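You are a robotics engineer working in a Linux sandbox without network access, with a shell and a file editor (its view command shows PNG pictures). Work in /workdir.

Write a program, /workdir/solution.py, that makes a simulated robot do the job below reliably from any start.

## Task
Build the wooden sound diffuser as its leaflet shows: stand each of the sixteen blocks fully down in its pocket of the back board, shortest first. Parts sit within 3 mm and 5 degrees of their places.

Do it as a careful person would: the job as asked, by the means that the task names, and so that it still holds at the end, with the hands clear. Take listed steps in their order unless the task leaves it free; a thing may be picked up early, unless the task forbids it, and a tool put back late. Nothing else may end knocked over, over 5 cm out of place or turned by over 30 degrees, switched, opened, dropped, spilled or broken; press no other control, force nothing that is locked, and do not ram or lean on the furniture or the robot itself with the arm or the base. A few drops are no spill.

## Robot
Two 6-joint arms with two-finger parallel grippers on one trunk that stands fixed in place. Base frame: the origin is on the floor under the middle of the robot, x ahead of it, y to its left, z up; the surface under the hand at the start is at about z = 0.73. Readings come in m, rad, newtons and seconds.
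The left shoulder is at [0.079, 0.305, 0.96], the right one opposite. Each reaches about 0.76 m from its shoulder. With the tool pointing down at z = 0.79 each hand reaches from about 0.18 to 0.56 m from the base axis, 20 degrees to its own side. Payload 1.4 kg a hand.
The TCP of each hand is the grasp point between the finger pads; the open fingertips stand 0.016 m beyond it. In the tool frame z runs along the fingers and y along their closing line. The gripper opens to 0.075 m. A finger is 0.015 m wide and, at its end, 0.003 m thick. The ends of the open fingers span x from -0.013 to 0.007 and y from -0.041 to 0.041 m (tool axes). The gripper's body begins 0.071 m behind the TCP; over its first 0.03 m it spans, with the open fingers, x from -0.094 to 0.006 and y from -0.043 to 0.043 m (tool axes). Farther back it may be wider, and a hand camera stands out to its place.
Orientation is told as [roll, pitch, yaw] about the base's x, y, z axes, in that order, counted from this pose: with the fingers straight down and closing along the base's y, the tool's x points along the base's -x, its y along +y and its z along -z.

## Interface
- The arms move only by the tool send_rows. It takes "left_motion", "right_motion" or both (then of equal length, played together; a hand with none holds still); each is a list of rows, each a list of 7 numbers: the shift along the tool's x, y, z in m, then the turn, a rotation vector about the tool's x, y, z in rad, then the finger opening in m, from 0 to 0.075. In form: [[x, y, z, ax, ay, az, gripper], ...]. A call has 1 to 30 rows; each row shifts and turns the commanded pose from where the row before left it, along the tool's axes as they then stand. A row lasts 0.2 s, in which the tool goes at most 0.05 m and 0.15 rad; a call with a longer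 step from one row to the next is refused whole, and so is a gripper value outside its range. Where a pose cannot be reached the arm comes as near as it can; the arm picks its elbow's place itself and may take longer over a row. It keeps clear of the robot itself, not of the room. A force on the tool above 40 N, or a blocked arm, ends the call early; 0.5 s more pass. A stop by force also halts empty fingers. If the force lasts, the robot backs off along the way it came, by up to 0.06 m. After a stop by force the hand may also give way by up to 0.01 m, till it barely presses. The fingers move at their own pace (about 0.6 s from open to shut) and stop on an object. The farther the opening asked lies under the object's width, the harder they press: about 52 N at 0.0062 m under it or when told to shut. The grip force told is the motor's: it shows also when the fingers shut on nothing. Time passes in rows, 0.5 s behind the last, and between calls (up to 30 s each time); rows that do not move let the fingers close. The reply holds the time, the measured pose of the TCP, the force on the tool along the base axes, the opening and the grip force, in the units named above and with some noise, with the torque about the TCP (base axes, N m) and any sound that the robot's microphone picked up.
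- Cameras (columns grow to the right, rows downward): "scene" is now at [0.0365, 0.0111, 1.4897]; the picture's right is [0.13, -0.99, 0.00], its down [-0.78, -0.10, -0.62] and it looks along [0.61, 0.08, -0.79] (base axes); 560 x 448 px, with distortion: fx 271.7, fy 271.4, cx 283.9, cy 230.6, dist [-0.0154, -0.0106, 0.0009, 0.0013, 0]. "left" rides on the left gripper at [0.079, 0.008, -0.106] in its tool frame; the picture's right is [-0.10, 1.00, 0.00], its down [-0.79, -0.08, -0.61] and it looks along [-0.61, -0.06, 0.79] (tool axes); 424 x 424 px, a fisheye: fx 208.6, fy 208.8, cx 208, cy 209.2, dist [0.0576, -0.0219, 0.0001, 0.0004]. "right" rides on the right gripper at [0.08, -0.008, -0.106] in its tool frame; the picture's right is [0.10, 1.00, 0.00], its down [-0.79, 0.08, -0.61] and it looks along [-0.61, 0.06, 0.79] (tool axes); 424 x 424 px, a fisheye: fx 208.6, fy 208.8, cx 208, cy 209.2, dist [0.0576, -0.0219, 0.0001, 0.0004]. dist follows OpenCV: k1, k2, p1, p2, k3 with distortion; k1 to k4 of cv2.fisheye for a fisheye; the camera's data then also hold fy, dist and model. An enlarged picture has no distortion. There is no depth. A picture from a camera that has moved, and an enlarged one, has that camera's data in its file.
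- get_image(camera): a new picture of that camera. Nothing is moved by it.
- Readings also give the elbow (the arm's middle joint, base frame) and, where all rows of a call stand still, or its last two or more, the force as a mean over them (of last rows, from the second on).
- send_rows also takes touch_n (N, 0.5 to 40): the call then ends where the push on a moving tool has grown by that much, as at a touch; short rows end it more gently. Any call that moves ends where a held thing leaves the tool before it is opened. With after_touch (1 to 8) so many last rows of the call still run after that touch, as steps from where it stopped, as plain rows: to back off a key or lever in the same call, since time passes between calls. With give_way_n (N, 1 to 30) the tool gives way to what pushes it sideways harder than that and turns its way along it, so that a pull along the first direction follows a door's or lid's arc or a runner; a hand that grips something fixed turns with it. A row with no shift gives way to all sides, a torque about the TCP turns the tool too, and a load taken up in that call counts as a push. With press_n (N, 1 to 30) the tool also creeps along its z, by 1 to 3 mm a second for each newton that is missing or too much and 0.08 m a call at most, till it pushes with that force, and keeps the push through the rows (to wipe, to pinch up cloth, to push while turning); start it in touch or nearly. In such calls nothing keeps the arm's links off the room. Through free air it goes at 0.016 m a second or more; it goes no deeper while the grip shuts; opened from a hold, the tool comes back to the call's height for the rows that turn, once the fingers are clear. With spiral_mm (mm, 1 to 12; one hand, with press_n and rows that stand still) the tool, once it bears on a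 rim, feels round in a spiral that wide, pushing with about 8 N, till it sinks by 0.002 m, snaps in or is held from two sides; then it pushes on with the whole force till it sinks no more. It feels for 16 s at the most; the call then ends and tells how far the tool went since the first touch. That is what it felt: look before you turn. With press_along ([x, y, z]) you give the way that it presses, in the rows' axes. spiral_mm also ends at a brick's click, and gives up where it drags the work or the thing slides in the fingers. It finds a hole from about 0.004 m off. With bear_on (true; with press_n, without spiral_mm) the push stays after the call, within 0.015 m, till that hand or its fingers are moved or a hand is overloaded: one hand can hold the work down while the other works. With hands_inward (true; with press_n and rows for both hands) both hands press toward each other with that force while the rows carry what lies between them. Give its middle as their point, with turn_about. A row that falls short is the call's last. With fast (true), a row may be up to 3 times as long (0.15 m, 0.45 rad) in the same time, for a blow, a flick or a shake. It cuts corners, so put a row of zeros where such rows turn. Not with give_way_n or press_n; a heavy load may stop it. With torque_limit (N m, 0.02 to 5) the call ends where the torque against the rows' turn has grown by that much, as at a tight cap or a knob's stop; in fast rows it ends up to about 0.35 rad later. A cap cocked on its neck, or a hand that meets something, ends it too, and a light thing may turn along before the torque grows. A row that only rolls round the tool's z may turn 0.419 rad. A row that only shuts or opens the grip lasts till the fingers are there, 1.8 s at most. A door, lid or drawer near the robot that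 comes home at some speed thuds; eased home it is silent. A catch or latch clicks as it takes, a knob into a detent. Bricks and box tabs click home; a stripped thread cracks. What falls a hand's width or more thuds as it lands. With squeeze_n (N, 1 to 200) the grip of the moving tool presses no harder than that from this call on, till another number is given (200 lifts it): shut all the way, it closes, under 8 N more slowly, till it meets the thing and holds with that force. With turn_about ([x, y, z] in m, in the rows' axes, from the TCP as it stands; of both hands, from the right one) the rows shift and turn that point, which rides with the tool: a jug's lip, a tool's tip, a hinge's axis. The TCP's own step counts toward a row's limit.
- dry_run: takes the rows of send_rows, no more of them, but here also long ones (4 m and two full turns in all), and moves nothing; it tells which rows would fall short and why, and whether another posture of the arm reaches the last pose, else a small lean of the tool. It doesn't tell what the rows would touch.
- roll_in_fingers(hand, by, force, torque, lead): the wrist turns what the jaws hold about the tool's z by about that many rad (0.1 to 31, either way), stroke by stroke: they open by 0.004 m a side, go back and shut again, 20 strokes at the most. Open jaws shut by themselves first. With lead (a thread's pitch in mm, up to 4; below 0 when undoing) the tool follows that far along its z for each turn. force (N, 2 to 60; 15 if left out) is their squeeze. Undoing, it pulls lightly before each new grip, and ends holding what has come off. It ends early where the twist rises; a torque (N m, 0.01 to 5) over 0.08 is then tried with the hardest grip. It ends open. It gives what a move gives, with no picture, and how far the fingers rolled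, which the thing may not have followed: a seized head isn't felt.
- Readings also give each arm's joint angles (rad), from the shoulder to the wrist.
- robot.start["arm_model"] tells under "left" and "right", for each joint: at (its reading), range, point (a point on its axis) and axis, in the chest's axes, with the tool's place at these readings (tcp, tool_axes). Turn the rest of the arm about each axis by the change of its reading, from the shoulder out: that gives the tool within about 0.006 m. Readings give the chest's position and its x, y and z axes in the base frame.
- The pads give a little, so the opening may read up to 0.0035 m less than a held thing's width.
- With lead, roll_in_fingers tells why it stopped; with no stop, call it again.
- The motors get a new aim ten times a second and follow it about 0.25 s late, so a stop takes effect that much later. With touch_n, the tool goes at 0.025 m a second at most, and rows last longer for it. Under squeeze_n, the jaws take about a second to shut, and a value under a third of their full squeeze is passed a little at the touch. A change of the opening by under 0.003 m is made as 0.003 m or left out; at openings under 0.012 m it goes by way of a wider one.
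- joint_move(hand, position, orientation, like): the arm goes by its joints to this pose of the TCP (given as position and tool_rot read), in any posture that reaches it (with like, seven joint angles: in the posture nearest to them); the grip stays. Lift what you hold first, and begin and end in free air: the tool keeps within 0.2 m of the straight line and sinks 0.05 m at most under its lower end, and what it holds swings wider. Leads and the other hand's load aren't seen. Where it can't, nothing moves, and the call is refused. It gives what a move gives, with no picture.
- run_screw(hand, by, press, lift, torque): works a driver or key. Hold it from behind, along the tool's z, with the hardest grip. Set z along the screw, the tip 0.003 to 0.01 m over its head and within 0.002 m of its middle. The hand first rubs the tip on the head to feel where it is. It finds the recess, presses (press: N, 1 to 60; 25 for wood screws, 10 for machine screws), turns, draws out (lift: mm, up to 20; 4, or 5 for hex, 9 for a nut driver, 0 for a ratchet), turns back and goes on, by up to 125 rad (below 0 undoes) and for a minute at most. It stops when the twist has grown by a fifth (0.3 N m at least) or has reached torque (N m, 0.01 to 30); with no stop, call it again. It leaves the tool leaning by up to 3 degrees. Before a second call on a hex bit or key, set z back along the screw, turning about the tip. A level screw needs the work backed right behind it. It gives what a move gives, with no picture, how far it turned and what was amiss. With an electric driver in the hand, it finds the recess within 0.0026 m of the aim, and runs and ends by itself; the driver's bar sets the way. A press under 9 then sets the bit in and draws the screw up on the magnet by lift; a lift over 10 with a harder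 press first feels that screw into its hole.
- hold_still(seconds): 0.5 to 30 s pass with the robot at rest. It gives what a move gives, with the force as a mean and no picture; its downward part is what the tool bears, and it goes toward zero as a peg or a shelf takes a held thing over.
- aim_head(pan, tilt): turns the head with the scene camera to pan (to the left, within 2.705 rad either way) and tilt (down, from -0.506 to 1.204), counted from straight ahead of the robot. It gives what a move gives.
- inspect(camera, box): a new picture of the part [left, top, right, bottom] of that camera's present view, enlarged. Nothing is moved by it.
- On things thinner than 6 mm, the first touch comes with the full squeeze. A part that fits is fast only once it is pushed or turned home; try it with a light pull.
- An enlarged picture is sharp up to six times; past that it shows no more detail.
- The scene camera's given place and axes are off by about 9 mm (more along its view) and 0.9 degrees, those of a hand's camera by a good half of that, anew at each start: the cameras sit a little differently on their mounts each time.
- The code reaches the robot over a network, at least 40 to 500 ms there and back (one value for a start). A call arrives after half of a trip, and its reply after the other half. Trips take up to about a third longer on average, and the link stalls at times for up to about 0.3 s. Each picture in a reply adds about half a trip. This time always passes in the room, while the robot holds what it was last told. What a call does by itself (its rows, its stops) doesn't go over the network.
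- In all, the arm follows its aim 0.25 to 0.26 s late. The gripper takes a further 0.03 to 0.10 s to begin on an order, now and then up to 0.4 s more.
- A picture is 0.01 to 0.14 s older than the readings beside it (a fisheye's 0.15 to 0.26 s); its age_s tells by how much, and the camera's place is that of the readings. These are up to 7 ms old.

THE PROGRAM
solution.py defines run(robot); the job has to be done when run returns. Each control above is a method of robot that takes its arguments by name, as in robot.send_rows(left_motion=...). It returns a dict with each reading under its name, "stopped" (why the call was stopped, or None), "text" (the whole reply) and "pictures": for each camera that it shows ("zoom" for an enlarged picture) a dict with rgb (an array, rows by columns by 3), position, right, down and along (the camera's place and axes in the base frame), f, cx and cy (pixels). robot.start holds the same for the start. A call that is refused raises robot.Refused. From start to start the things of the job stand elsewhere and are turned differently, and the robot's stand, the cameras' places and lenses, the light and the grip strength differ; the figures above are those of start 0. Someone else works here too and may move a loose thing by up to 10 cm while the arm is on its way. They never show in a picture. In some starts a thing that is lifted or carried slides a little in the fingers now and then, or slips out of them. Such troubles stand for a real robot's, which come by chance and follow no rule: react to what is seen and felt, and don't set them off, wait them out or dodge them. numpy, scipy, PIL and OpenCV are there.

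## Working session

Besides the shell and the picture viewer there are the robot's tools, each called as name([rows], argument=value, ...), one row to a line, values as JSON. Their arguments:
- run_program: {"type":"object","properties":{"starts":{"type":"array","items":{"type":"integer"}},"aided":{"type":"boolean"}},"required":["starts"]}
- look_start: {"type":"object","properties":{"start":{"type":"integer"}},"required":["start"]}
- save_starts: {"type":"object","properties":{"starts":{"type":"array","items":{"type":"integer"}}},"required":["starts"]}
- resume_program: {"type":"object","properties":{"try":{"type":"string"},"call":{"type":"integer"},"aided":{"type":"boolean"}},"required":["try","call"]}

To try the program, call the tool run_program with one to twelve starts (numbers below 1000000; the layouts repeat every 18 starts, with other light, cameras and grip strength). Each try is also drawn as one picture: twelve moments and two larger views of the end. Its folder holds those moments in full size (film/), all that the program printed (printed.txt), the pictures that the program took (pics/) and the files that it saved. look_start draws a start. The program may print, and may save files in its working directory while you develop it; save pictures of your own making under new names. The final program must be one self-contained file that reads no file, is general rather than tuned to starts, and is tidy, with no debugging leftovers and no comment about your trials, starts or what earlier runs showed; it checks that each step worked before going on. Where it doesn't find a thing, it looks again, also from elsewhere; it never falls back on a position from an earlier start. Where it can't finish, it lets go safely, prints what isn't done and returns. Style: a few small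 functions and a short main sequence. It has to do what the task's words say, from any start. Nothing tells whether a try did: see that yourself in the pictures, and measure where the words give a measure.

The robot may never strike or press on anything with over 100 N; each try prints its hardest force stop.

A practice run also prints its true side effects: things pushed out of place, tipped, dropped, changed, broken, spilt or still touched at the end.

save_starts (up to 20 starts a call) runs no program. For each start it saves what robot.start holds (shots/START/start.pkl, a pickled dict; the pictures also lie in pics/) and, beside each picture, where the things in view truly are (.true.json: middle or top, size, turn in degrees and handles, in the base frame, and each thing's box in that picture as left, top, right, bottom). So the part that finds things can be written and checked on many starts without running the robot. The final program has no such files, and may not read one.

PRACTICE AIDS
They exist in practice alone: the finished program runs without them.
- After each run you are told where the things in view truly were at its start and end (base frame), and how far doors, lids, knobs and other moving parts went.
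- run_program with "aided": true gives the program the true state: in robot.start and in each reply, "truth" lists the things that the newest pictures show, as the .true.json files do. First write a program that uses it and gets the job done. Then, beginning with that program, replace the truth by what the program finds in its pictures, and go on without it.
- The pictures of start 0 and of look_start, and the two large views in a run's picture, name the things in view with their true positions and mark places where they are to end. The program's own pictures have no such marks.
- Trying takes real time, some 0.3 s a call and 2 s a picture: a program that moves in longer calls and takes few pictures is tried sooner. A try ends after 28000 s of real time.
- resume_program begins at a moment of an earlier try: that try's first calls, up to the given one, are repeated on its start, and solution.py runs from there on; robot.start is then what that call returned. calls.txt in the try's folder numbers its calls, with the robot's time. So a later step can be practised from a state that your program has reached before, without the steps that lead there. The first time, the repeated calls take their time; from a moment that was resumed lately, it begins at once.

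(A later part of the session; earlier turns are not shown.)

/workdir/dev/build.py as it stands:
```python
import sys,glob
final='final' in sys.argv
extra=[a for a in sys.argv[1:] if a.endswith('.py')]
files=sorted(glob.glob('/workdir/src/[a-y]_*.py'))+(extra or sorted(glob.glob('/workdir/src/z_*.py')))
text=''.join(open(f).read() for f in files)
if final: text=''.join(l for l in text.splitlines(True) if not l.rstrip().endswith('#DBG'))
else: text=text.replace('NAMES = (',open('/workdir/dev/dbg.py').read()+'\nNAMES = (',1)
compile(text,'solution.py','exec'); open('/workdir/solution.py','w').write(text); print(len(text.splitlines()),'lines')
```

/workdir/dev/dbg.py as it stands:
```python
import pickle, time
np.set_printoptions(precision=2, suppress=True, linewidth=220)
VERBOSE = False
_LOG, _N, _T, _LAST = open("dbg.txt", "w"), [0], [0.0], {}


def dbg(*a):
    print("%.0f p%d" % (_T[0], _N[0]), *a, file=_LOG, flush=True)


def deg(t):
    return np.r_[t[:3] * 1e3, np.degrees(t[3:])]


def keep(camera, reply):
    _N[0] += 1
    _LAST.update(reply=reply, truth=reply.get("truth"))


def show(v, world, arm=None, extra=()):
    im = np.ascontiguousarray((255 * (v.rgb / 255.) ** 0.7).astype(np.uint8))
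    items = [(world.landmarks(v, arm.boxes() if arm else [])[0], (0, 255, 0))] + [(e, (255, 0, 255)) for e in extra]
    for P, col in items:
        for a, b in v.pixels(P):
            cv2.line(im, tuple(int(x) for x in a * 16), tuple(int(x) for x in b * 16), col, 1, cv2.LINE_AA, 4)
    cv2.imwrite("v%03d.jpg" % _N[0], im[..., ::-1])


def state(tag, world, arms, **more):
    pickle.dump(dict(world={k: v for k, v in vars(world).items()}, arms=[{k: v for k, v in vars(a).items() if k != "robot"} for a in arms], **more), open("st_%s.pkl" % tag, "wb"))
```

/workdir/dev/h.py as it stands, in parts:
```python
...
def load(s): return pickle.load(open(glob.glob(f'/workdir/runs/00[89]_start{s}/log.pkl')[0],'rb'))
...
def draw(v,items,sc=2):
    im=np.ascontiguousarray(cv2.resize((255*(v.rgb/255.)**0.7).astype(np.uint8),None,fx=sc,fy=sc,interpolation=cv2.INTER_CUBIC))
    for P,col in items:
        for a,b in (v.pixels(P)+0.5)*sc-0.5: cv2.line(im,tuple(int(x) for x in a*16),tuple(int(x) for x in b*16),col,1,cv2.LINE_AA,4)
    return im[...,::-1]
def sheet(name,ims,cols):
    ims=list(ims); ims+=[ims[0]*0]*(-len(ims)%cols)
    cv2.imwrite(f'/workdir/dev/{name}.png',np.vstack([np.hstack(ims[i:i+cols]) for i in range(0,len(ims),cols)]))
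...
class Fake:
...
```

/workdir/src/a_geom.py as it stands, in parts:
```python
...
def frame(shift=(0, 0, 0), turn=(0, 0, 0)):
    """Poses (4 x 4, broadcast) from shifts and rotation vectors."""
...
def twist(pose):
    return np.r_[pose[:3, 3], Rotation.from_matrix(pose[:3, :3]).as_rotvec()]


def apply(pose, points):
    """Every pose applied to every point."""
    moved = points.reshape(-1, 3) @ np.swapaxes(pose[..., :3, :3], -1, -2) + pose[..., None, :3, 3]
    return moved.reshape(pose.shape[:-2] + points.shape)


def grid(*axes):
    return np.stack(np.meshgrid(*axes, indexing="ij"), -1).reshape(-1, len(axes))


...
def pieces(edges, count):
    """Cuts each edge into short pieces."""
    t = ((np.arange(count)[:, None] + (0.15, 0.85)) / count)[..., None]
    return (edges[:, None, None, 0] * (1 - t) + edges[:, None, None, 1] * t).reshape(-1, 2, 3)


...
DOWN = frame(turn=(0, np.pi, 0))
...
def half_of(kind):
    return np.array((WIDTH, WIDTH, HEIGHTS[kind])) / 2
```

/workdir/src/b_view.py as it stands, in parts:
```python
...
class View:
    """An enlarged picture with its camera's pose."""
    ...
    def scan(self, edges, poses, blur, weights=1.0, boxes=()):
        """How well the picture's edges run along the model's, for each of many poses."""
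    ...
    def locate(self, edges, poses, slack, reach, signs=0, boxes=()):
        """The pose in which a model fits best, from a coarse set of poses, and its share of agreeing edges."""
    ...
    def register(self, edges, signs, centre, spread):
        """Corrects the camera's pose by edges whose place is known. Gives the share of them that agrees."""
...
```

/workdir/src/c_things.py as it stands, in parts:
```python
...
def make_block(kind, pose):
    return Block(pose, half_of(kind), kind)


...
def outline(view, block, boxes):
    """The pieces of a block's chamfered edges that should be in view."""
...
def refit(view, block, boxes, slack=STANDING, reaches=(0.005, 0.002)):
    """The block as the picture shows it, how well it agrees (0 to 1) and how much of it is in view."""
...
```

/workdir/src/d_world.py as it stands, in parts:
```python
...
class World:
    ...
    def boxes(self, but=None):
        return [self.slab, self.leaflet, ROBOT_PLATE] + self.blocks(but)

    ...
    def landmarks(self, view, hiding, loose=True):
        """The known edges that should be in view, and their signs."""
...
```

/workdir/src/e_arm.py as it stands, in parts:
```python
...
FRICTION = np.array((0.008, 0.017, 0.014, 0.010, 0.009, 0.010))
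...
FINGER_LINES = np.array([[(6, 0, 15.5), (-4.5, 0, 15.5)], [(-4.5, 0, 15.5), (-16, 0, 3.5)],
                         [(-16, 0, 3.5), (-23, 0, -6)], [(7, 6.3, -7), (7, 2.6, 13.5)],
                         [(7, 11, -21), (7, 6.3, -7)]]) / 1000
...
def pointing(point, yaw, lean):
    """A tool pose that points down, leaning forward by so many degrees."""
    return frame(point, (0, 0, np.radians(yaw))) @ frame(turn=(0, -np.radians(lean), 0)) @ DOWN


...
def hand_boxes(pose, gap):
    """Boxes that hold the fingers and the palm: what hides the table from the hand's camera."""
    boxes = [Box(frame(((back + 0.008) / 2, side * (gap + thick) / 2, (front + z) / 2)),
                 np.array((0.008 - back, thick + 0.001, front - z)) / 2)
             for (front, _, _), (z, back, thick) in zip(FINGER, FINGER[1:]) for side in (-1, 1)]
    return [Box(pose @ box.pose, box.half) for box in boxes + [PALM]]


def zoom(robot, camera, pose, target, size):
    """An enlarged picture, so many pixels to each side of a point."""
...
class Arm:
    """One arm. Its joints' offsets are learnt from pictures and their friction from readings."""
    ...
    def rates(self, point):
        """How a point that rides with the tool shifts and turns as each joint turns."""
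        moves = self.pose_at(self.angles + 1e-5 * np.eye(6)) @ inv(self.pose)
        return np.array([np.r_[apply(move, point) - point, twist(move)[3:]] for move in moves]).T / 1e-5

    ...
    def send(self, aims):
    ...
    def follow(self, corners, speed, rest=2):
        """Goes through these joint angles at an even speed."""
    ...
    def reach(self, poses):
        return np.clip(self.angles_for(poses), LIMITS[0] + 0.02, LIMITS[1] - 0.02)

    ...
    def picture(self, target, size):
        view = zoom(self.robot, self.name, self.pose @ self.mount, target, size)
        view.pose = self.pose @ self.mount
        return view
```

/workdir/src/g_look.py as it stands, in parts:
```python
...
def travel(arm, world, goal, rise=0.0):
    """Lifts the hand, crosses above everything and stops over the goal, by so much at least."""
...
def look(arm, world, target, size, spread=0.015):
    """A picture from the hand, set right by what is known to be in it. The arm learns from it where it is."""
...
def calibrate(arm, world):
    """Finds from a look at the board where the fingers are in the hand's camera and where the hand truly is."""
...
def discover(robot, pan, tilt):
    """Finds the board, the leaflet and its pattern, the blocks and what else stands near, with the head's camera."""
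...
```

```bash
cd /workdir && dev/lg $(ls runs | tail -1) "travel\|look\|moved\|calib\|margin\|grasp\|gripped"
```

```text
5 p2 board [412.79 -53.76 778.86 0.01 -0.16 -0.24] [424.13 -55.36 758. 0. 0. -0.24]
36 p11 MOVE left 14 0.887923875995264 [0.31 0.12 0.74]
56 p14 held score 0.84 shown 0.69 [0.09 -0.79 0.02 0.01 -0. -0.03]
59 p14 tool x [0. 1. 0.] radial [0.3 -0.38 -0.2]
61 p15 held score 0.64 shown 0.69 [0.07 -0.09 -0.03 0.02 0.01 -0.02]
80 p15 TRIAL 0 0 hover [-0.28 1.27 2.29 0.25 -0.5 0.3] end [-0.58 2.49 -14.7 1.85 -0.36 0.55] None [-6.4, 7.1, 10.2]
80 p15 left joints allow a turn about the tool's z of: [1.396, -2.793] | the left tool went since the first touch: [0.0006, -0.0004, 0.0006]
83 p16 still [-0.58 2.49 -14.7] reset [-1.17 1.94 -13.39] seen [-1.87 0.3 -13.02 1.65 0.26 0.29] [([0.353, -0.07, 0.761], 2)]
88 p17 held score 0.80 shown 0.69 [0.08 -0.01 -0.02 0.01 0.01 -0.02]
108 p17 TRIAL 0 3 hover [0.53 1.18 -1.01 0.79 -0.08 -0.01] end [-0.45 5.85 -2.29 -3.48 -5.71 -0.25] None [-4.4, 1.2, 5.9]
108 p17 left joints allow a turn about the tool's z of: [1.396, -2.793] | the left tool went since the first touch: [0.001, -0.0001, -0.0001]
110 p18 still [-0.46 5.83 -2.19] reset [-1.71 5.57 -0.75] seen [-2.94 5.08 -0.55 -3.46 -6.5 -0.86] [([0.357, -0.068, 0.773], 7)]
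116 p19 held score 0.68 shown 0.69 [0.05 -0.23 0.01 0.02 0.01 -0.02]
135 p19 TRIAL 0 -3 hover [1.14 -0.21 0.73 -0.47 -0.46 0.42] end [0.76 -0.34 -4.52 -0.74 -0.76 2.28] None [-1.3, 2.1, 11.4]
135 p19 left joints allow a turn about the tool's z of: [1.396, -2.793] | the left tool went since the first touch: [0.0009, -0.0008, 0.0003]
138 p20 still [0.66 -0.28 -4.51] reset [1.03 0.55 -3.33] seen [1.81 0.03 -2.01 -0.71 -0.46 2.28] [([0.352, -0.064, 0.773], 1)]
143 p21 held score 0.88 shown 0.69 [0.05 0.51 -0.05 -0.03 0. 0.01]
162 p21 TRIAL 3 0 hover [2.59 -0.97 0.2 -0.35 -0.23 -0.04] end [1.16 0.75 -3.68 -0.94 -3.26 -0.19] None [-3.3, 4.4, 8.7]
162 p21 left joints allow a turn about the tool's z of: [1.396, -2.793] | the left tool went since the first touch: [0.0006, 0.0003, 0.0009]
165 p22 still [1.16 0.85 -3.68] reset [0.14 0.67 -2.17] seen [0.7 0.68 -1.98 -0.85 -3.17 -0.13] [([0.353, -0.065, 0.774], 2)]
169 p23 held score 0.88 shown 0.69 [0.04 0.53 -0.03 -0.03 0.02 0.02]
186 p23 TRIAL -3 0 hover [-1.99 1.98 0.4 -0.07 -0.38 0.16] end [-4.17 1.07 -15.37 -2.01 -1.57 0.46] stopped in row 3 (left hand): it sank and bears again, or is held from two sides; the commanded pose is now the measured one [-0.4
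186 p23 left joints allow a turn about the tool's z of: [1.396, -2.793] | the left tool went since the first touch: [-0.0007, -0.0027, -0.0117] | stopped in row 3 (left hand): it sank and bears again, or is held from two sides; th
188 p24 still [-4.17 1.17 -15.17] reset [-3.87 1.58 -15.17] seen [-2.52 0.7 -13.68 -1.81 -0.63 0.68] [([0.353, -0.07, 0.761], 2)]
194 p25 held score 0.88 shown 0.69 [0.04 0.55 -0.04 -0.02 0.02 0.03]
209 p25 TRIAL 0 0.01 hover [-1.33 -1.51 -0.15 -0.29 -0.61 -0.23] end [-5.77 -1.79 -15.99 -0.4 -0.73 -0.2] stopped in row 3 (left hand): it sank and bears again, or is held from two sides; the commanded pose is now the measured one
209 p25 left joints allow a turn about the tool's z of: [1.396, -2.793] | the left tool went since the first touch: [0.0025, -0.0037, -0.0128] | stopped in row 3 (left hand): it sank and bears again, or is held from two sides; the
212 p26 still [-5.57 -1.49 -15.79] reset [-5.18 -0.97 -15.4] seen [-3.11 0.01 -14.88 -0.28 -0.19 0.2] [([0.353, -0.07, 0.76], 1)]
221 p27 MOVE right 11 0.7541024797399573 [0.38 -0.22 0.77]
239 p30 held score 0.62 shown 0.56 [-0.1 -1.04 -0.01 0. 0.01 0.04]
242 p30 tool x [-1. 0. 0.] radial [0.34 0.18 -0.2]
244 p31 held score 0.52 shown 0.56 [0.02 -0.25 -0.02 0. -0.01 0.]
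262 p31 TRIAL 0 0 hover [-0.93 0.65 3.74 0.01 -0.17 0.09] end [-3.01 -0.5 3.24 -0.25 0.53 -0.07] None [-3.7, 0.3, 8.6]
262 p31 right joints allow a turn about the tool's z of: [1.571, -2.618] | the right tool went since the first touch: [0.0021, 0.0, 0.0002]
265 p32 still [-3.11 -0.49 3.24] reset [-3.11 0.17 4.14] seen [-1.96 1.22 3.79 -0.71 0.75 0.05] [([0.4, -0.114, 0.802], 3)]
270 p33 held score 0.51 shown 0.56 [0.04 -1.29 0.01 -0.01 -0. -0.01]
289 p33 TRIAL 0 3 hover [1.68 0.46 0.37 -0. 0.89 -0.27] end [-1.98 -1.29 -8.37 0.79 0.47 -1.52] None [-4.5, -1.7, 8.2]
289 p33 right joints allow a turn about the tool's z of: [1.571, -2.618] | the right tool went since the first touch: [0.0021, 0.0018, -0.0003]
292 p34 still [-2. -1.3 -8.46] reset [-1.5 -0.64 -7.77] seen [-0.46 0.84 -7.32 0.6 0.5 -1.11] [([0.397, -0.114, 0.791], 2)]
296 p35 held score 0.48 shown 0.56 [0.04 1.26 -0.05 0.02 0.01 -0.01]
308 p35 TRIAL 0 -3 hover [4.57 -0.53 5.36 -0.13 0.11 0.43] end [2.01 1.25 -7.6 -1.03 -0.42 0.17] stopped in row 3 (right hand): it sank and bears again, or is held from two sides; the commanded pose is now the measured one [-0.3, 
308 p35 right joints allow a turn about the tool's z of: [1.571, -2.618] | the right tool went since the first touch: [0.0025, 0.0004, -0.0128] | stopped in row 3 (right hand): it sank and bears again, or is held from two sides; t
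310 p36 still [2.11 1.44 -7.41] reset [2.32 1.83 -7.41] seen [1.36 0.72 -7.56 -0.83 -0.71 0.18] [([0.396, -0.115, 0.791], 3)]
315 p37 held score 0.43 shown 0.56 [0.03 0.09 -0.03 0.01 0.03 -0.02]
334 p37 TRIAL 3 0 hover [0.99 -0.16 3.96 -0.84 0.06 -0.06] end [-2.27 0.54 -8.42 1.3 -0.3 -1.06] None [-5.9, -3.7, 8.9]
334 p37 right joints allow a turn about the tool's z of: [1.571, -2.618] | the right tool went since the first touch: [0.001, 0.0032, 0.0001]
337 p38 still [-2.47 0.45 -8.42] reset [-2.5 -0.26 -7.43] seen [-2.07 0.79 -8.02 1.58 -0.43 -0.88] [([0.398, -0.113, 0.791], 2)]
342 p39 held score 0.33 shown 0.56 [-0.02 0.26 -0.01 0. 0.04 0.01]
361 p39 TRIAL -3 0 hover [-1.42 0.58 1.3 0.02 -0.23 -0.05] end [-2.04 0.05 -9.43 -1.2 0.22 0.12] None [1.2, 2.7, 8.5]
361 p39 right joints allow a turn about the tool's z of: [1.571, -2.618] | the right tool went since the first touch: [0.0007, -0.0018, -0.0001]
364 p40 still [-2.2 0.13 -9.44] reset [-2.31 0.98 -8.73] seen [-2.31 0.68 -8.65 -1.01 -0.21 0.1] [([0.399, -0.115, 0.79], 1)]
369 p41 held score 0.29 shown 0.56 [-0.06 0.08 -0.01 -0. 0.04 0.02]
386 p41 TRIAL 0 0.01 hover [0.05 -3.38 4.12 0.13 0.09 -0.21] end [-2.8 -5.93 3.85 -0.54 0.18 -0.82] None [0.2, 3.4, 8.6]
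386 p41 right joints allow a turn about the tool's z of: [1.571, -2.618] | the right tool went since the first touch: [0.0018, -0.0008, 0.0002]
389 p42 still [-3.09 -6.02 3.84] reset [-2.99 -5.17 4.74] seen [-1.69 -3.38 4.32 -0.63 0.09 -0.55] [([0.398, -0.119, 0.803], 0)]
```

```bash
cd /workdir
cat >> dev/h.py <<'EOF'
def pics(run):
    import json
    out=[None]
    for f in sorted(glob.glob(f'/workdir/runs/{run}/pics/*zoom.json'),key=lambda f:int(f.split('/')[-1].split('_')[0])):
        d=json.load(open(f)); d['rgb']=cv2.imread(f[:-4]+'png')[...,::-1]; out.append(d)
    return out
def mount_of(p,name,s=0):
    A=Arm(Fake(s),name); v=View(p); v.pose=A.mount.copy(); sp=np.arange(-.02,.021,.002); L=pieces(FINGER_LINES+(0,.0375,0),4)
    pose,score=v.locate(np.r_[L,L*(1,-1,1)],frame(grid(sp,sp,sp)),np.repeat((.006,.001),3),.003)
    return inv(pose)@A.mount
EOF
cat > dev/e1.py <<'EOF'
from h import *
ims=[]
for run,name,cal,kind,rng in (('013_start0','left',7,0,range(14,27)),('013_start0','right',9,3,range(30,42)),('014_start0','right',9,3,range(30,36))):
    P=pics(run); M=mount_of(P[cal],name)
    for i in rng:
        v=View(P[i]); v.pose=M.copy(); half=half_of(kind); boxes=hand_boxes(np.eye(4),.0395)
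        G=grid(np.arange(-.008,.009,.001),np.arange(.012,.034,.001),np.radians(np.arange(-5,30,2)))
        poses=frame((0,0,0.008))@DOWN@frame(turn=G[:,2:]*(0,1,0))@frame(G[:,:1]*(1,0,0)+(G[:,1:2]-.008-half[2])*(0,0,1))
        b=make_block(kind,poses[len(poses)//2]); E=outline(v,b,boxes)
        sc=v.scan(E,poses,.0005); best=[]
        for k in np.argsort(-sc)[:8]:
            bb,s,sh=refit(v,make_block(kind,poses[k]),boxes,np.array([.003,.0002,.003,.002,.03,.003]),[.001]); best.append((s,bb))
        s,bb=max(best,key=lambda t:t[0]); foot=apply(bb.pose,np.array([0,0,-half[2]]))
        print(run[:3],i,'%.2f'%s,'foot',foot*1e3,'rot',np.degrees(twist(DOWN@bb.pose)[3:]).round(1))
        if i in (15,22,31,38): ims.append(draw(v,[(apply(bb.pose,outline(v,bb,boxes)),(255,0,255))],2)[100:750,150:700])
sheet('z',ims,3)
EOF
cd dev && python e1.py | sed 's/  */ /g'
```

```text
013 14 0.88 foot [ 6.979 -0.217 30.548] rot [-0. 16.8 0.1]
013 15 0.88 foot [ 6.921 -0.21 30.45 ] rot [-0. 16.6 0.1]
013 16 0.80 foot [-2.24 -0.053 27.08 ] rot [-0. 1.2 0.1]
013 17 0.88 foot [ 6.817 -0.215 30.731] rot [-0. 16.6 0.1]
013 18 0.88 foot [ 6.944 -0.177 30.66 ] rot [-0. 14.6 0.1]
013 19 0.88 foot [ 6.734 -0.222 30.789] rot [-0. 16.3 0.1]
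013 20 0.88 foot [ 6.004 -0.237 31.103] rot [-0. 13.7 0.1]
013 21 0.88 foot [ 6.689 -0.204 30.692] rot [-0. 16.3 0.1]
013 22 0.88 foot [ 5.83 -0.194 29.918] rot [-0. 12.4 0.1]
013 23 0.88 foot [ 5.921 -0.225 30.746] rot [-0. 13.3 0.1]
013 24 0.88 foot [ 6.095 -0.272 30.907] rot [-0. 14. 0.1]
013 25 0.88 foot [ 6.712 -0.206 30.689] rot [-0. 14.6 0.1]
013 26 0.76 foot [-3.398 -0.154 26.365] rot [-0. -4.2 0.2]
013 30 0.84 foot [18.016 0.113 82.029] rot [ 0. 16.3 -0. ]
013 31 0.74 foot [19.243 0.025 83.089] rot [ 0. 16.7 0. ]
013 32 0.87 foot [16.081 0.2 81.6 ] rot [ 0.1 13.9 -0. ]
013 33 0.79 foot [18.415 0.057 83.03 ] rot [ 0. 16.1 0. ]
013 34 0.75 foot [18.229 0.016 81.485] rot [ 0. 16.1 -0. ]
013 35 0.71 foot [19.446 -0.059 82.917] rot [-0. 16.9 0. ]
013 36 0.86 foot [18.792 0.244 80.193] rot [ 0. 16. 0.]
013 37 0.56 foot [18.385 -0.114 89.499] rot [-0. 13.8 0. ]
013 38 0.83 foot [20.612 0.029 79.566] rot [ 0. 17.6 0. ]
013 39 0.81 foot [20.64 0. 79.841] rot [-0. 17.8 0.1]
013 40 0.81 foot [20.668 0.046 79.794] rot [ 0. 17.8 0.1]
013 41 0.80 foot [21.349 -0.09 80.011] rot [-0. 18.6 0.1]
014 30 0.86 foot [19.787 -0.173 85.355] rot [-0.1 14.4 0.1]
014 31 0.87 foot [19.031 -0.037 86.576] rot [ 0.1 12.9 0.1]
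014 32 0.81 foot [18.128 -0.338 90.137] rot [-0. 12.9 0.1]
014 33 0.84 foot [17.461 -0.272 87.229] rot [-0.1 11.4 0.1]
014 34 0.72 foot [15.022 0.056 88.556] rot [-0. 10.7 0.1]
014 35 0.84 foot [20.88 -0.144 85.564] rot [ 0. 13.4 0.1]
```

View /workdir/dev/z.png

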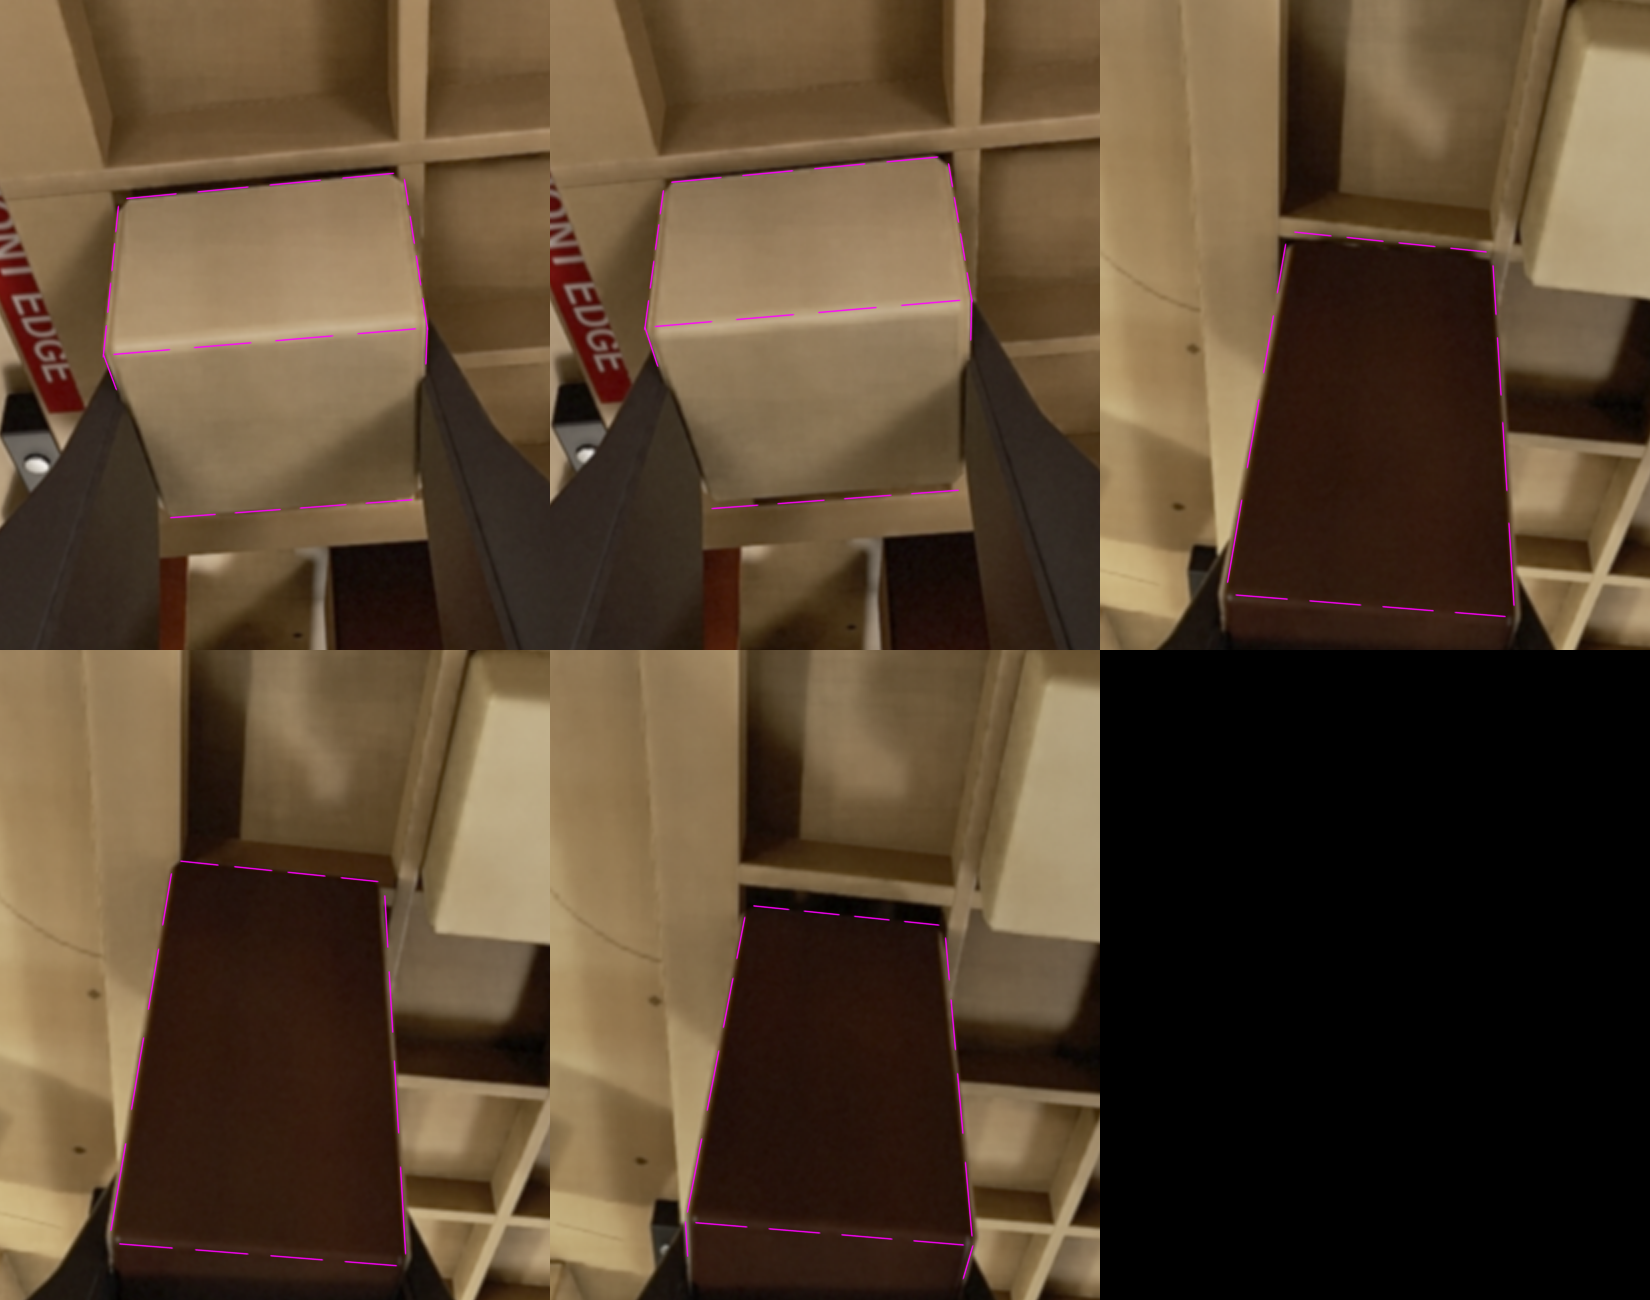

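```bash
cd /workdir && cat > dev/z_ex4.py <<'EOF'


def run(robot):
    arms = [Arm(robot, name) for name in ("left", "right")]
    for arm in arms:
        arm.follow(arm.reach(arm.home)[None], 0.15)
    world = discover(robot, 0.0, 1.0)
    arm = arms[1]
    calibrate(arm, world)
    mid = world.board[:3, 3]
    travel(arm, world, pointing(mid + (0.0, -0.02, 0.06), 0, 15))
    look(arm, world, mid, 100)
    for j in (3, 4, 1, 2, 0):
        base = arm.angles + arm.bias
        arm.send([base] * 3)
        p0 = arm.pose[:3, 3]; rate = arm.rates(p0)[:3, j]; out = []
        step = 0.002 if j > 2 else 0.003 if j else 0.0015
        seq = list(range(3, 13)) + list(range(4, -7, -1))
        for k in seq:
            arm.send([base + np.eye(6)[j] * k * step] * 2)
            out.append("%.0f:%.1f" % (k * step * 1e3, (arm.pose[:3, 3] - p0) @ rate / (rate @ rate) * 1e3))
        dbg("joint", j, "lever %.2f" % norm(rate), *out)
    base = arm.angles + arm.bias
    for j in range(6):
        out = []
        for s in (1, -1, 1, -1):
            arm.send([base + np.eye(6)[j] * s * (FRICTION[j] * 1.5 + 0.008)] * 3)
            v = arm.picture(mid, 100); before = arm.pose
            v.register(*world.landmarks(v, arm.boxes()), mid, 0.004)
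            true = v.pose @ inv(arm.mount)
            out.append(np.r_[(true - before)[:3, 3] * 1e3, twist(true @ inv(before))[3:] * 1e3].round(1))
        dbg("play", j, "half diff", ((out[0] + out[2] - out[1] - out[3]) / 4).round(2), "repeat", ((out[0] - out[2])).round(1), "rate", arm.rates(arm.pose[:3, 3])[:3, j])
        arm.send([base] * 2)
EOF
python dev/build.py dev/z_ex4.py
```

```text
977 lines
```

run_program(starts=[0])

```text
start 0: the program ran to its end; ended at 215 s after 180 calls; force stops 0; side effects: none; picture: runs/015_start0/film.png
truly, at the start (base frame, m): pale diffuser block middle [0.551, -0.213, 0.745], turned 97.0 degrees; pale diffuser block middle [0.586, -0.146, 0.745], turned -133.0 degrees; pale diffuser block middle [0.306, 0.13, 0.745], turned -100.0 degrees; pale diffuser block middle [0.592, -0.324, 0.745], turned 144.0 degrees; orange diffuser block middle [0.592, 0.196, 0.755], turned 45.0 degrees; orange diffuser block middle [0.454, -0.336, 0.755], turned 69.0 degrees; orange diffuser block middle [0.293, -0.2, 0.755], turned 63.0 degrees; orange diffuser block middle [0.327, 0.224, 0.755], turned -82.0 degrees; teal diffuser block middle [0.488, 0.133, 0.765], turned -56.0 degrees; teal diffuser block middle [0.46, -0.266, 0.765], turned -25.0 degrees; teal diffuser block middle [0.319, -0.296, 0.765], turned 146.0 degrees; teal diffuser block middle [0.494, 0.214, 0.765], turned 100.0 degrees; dark diffuser block middle [0.376, -0.213, 0.775], turned -95.0 degrees; dark diffuser block middle [0.562, 0.122, 0.775], turned -144.0 degrees; dark diffuser block middle [0.378, 0.118, 0.775], turned 22.0 degrees; dark diffuser block middle [0.574, 0.005, 0.775], turned -111.0 degrees
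truly, at the end (base frame, m): pale diffuser block middle [0.551, -0.213, 0.745], turned 97.0 degrees; pale diffuser block middle [0.586, -0.146, 0.745], turned -133.0 degrees; pale diffuser block middle [0.306, 0.13, 0.745], turned -100.0 degrees; pale diffuser block middle [0.592, -0.324, 0.745], turned 144.0 degrees; orange diffuser block middle [0.592, 0.196, 0.755], turned 45.0 degrees; orange diffuser block middle [0.454, -0.336, 0.755], turned 69.0 degrees; orange diffuser block middle [0.293, -0.2, 0.755], turned 63.0 degrees; orange diffuser block middle [0.327, 0.224, 0.755], turned -82.0 degrees; teal diffuser block middle [0.488, 0.133, 0.765], turned -56.0 degrees; teal diffuser block middle [0.459, -0.204, 0.765], turned -23.0 degrees; teal diffuser block middle [0.319, -0.296, 0.765], turned 146.0 degrees; teal diffuser block middle [0.494, 0.214, 0.765], turned 100.0 degrees; dark diffuser block middle [0.376, -0.213, 0.775], turned -95.0 degrees; dark diffuser block middle [0.562, 0.122, 0.775], turned -144.0 degrees; dark diffuser block middle [0.378, 0.118, 0.775], turned 22.0 degrees; dark diffuser block middle [0.574, 0.005, 0.775], turned -111.0 degrees
```

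```bash
cd /workdir && grep "joint\|play" runs/$(ls runs | tail -1)/dbg.txt | sed 's/  */ /g'
```

```text
60 p9 joint 3 lever 0.24 6:0.4 8:1.0 10:1.0 12:1.2 14:1.5 16:1.7 18:9.0 20:9.0 22:9.4 24:9.8 8:10.1 6:10.2 4:10.1 2:9.8 0:9.4 -2:9.4 -4:9.4 -6:6.5 -8:6.5 -10:6.4 -12:-7.0
85 p9 joint 4 lever 0.17 6:2.1 8:3.4 10:3.5 12:3.0 14:2.0 16:4.2 18:5.5 20:5.5 22:10.6 24:11.5 8:8.3 6:10.0 4:10.0 2:9.6 0:9.1 -2:8.6 -4:9.0 -6:6.7 -8:0.0 -10:-2.1 -12:-2.1
112 p9 joint 1 lever 0.44 9:0.7 12:0.8 15:0.9 18:1.8 21:2.8 24:7.9 27:8.1 30:12.1 33:14.4 36:19.5 12:18.3 9:18.0 6:17.8 3:17.7 0:17.0 -3:16.5 -6:15.9 -9:15.6 -12:9.8 -15:9.6 -18:3.8
138 p9 joint 2 lever 0.43 9:0.9 12:1.0 15:3.9 18:10.1 21:16.1 24:26.0 27:26.0 30:27.4 33:32.2 36:33.1 12:32.3 9:26.9 6:22.8 3:21.5 0:18.8 -3:13.9 -6:13.6 -9:4.2 -12:3.8 -15:3.1 -18:-1.5
164 p9 joint 0 lever 0.43 5:1.0 6:1.3 8:1.5 9:2.1 10:2.3 12:2.4 14:2.8 15:6.3 16:6.7 18:10.6 6:6.0 5:4.8 3:4.8 2:3.6 0:3.6 -2:3.3 -3:2.9 -5:2.4 -6:-0.4 -8:-0.9 -9:-3.1
170 p13 play 0 half diff [ 0.8 -1.05 -0.22 -0.48 -0.4 -2.82] repeat [-0.1 0. 0.2 0. -0.1 0.3] rate [-0.24 0.35 0. ]
179 p17 play 1 half diff [ 0.32 -0.02 0.52 0.58 -1.3 -0.45] repeat [-0.1 -0.1 0.3 -1.4 -1.9 0.7] rate [-0.12 -0.08 -0.41]
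188 p21 play 2 half diff [ 0.08 0.15 0. 0.05 -0.22 -0.55] repeat [-0.1 0. 0. 0.9 0.3 -0.2] rate [-0.29 -0.2 -0.25]
196 p25 play 3 half diff [ 0.03 -0. 0. -0.18 0.3 -0.18] repeat [-0.1 -0.3 0.2 -1.6 0.9 -0.6] rate [-0.2 -0.14 -0.02]
204 p29 play 4 half diff [ 0.07 -0.2 0.05 -0.8 -0.72 0.5 ] repeat [-0.2 -0.4 -0.1 -0.1 0.6 -0.3] rate [-0.09 0.14 -0. ]
213 p33 play 5 half diff [-0.02 0.05 -0.05 0.6 0.28 -0.9 ] repeat [ 0.4 0. 0. -1. -0.8 -0.5] rate [-0. -0.04 -0. ]
```

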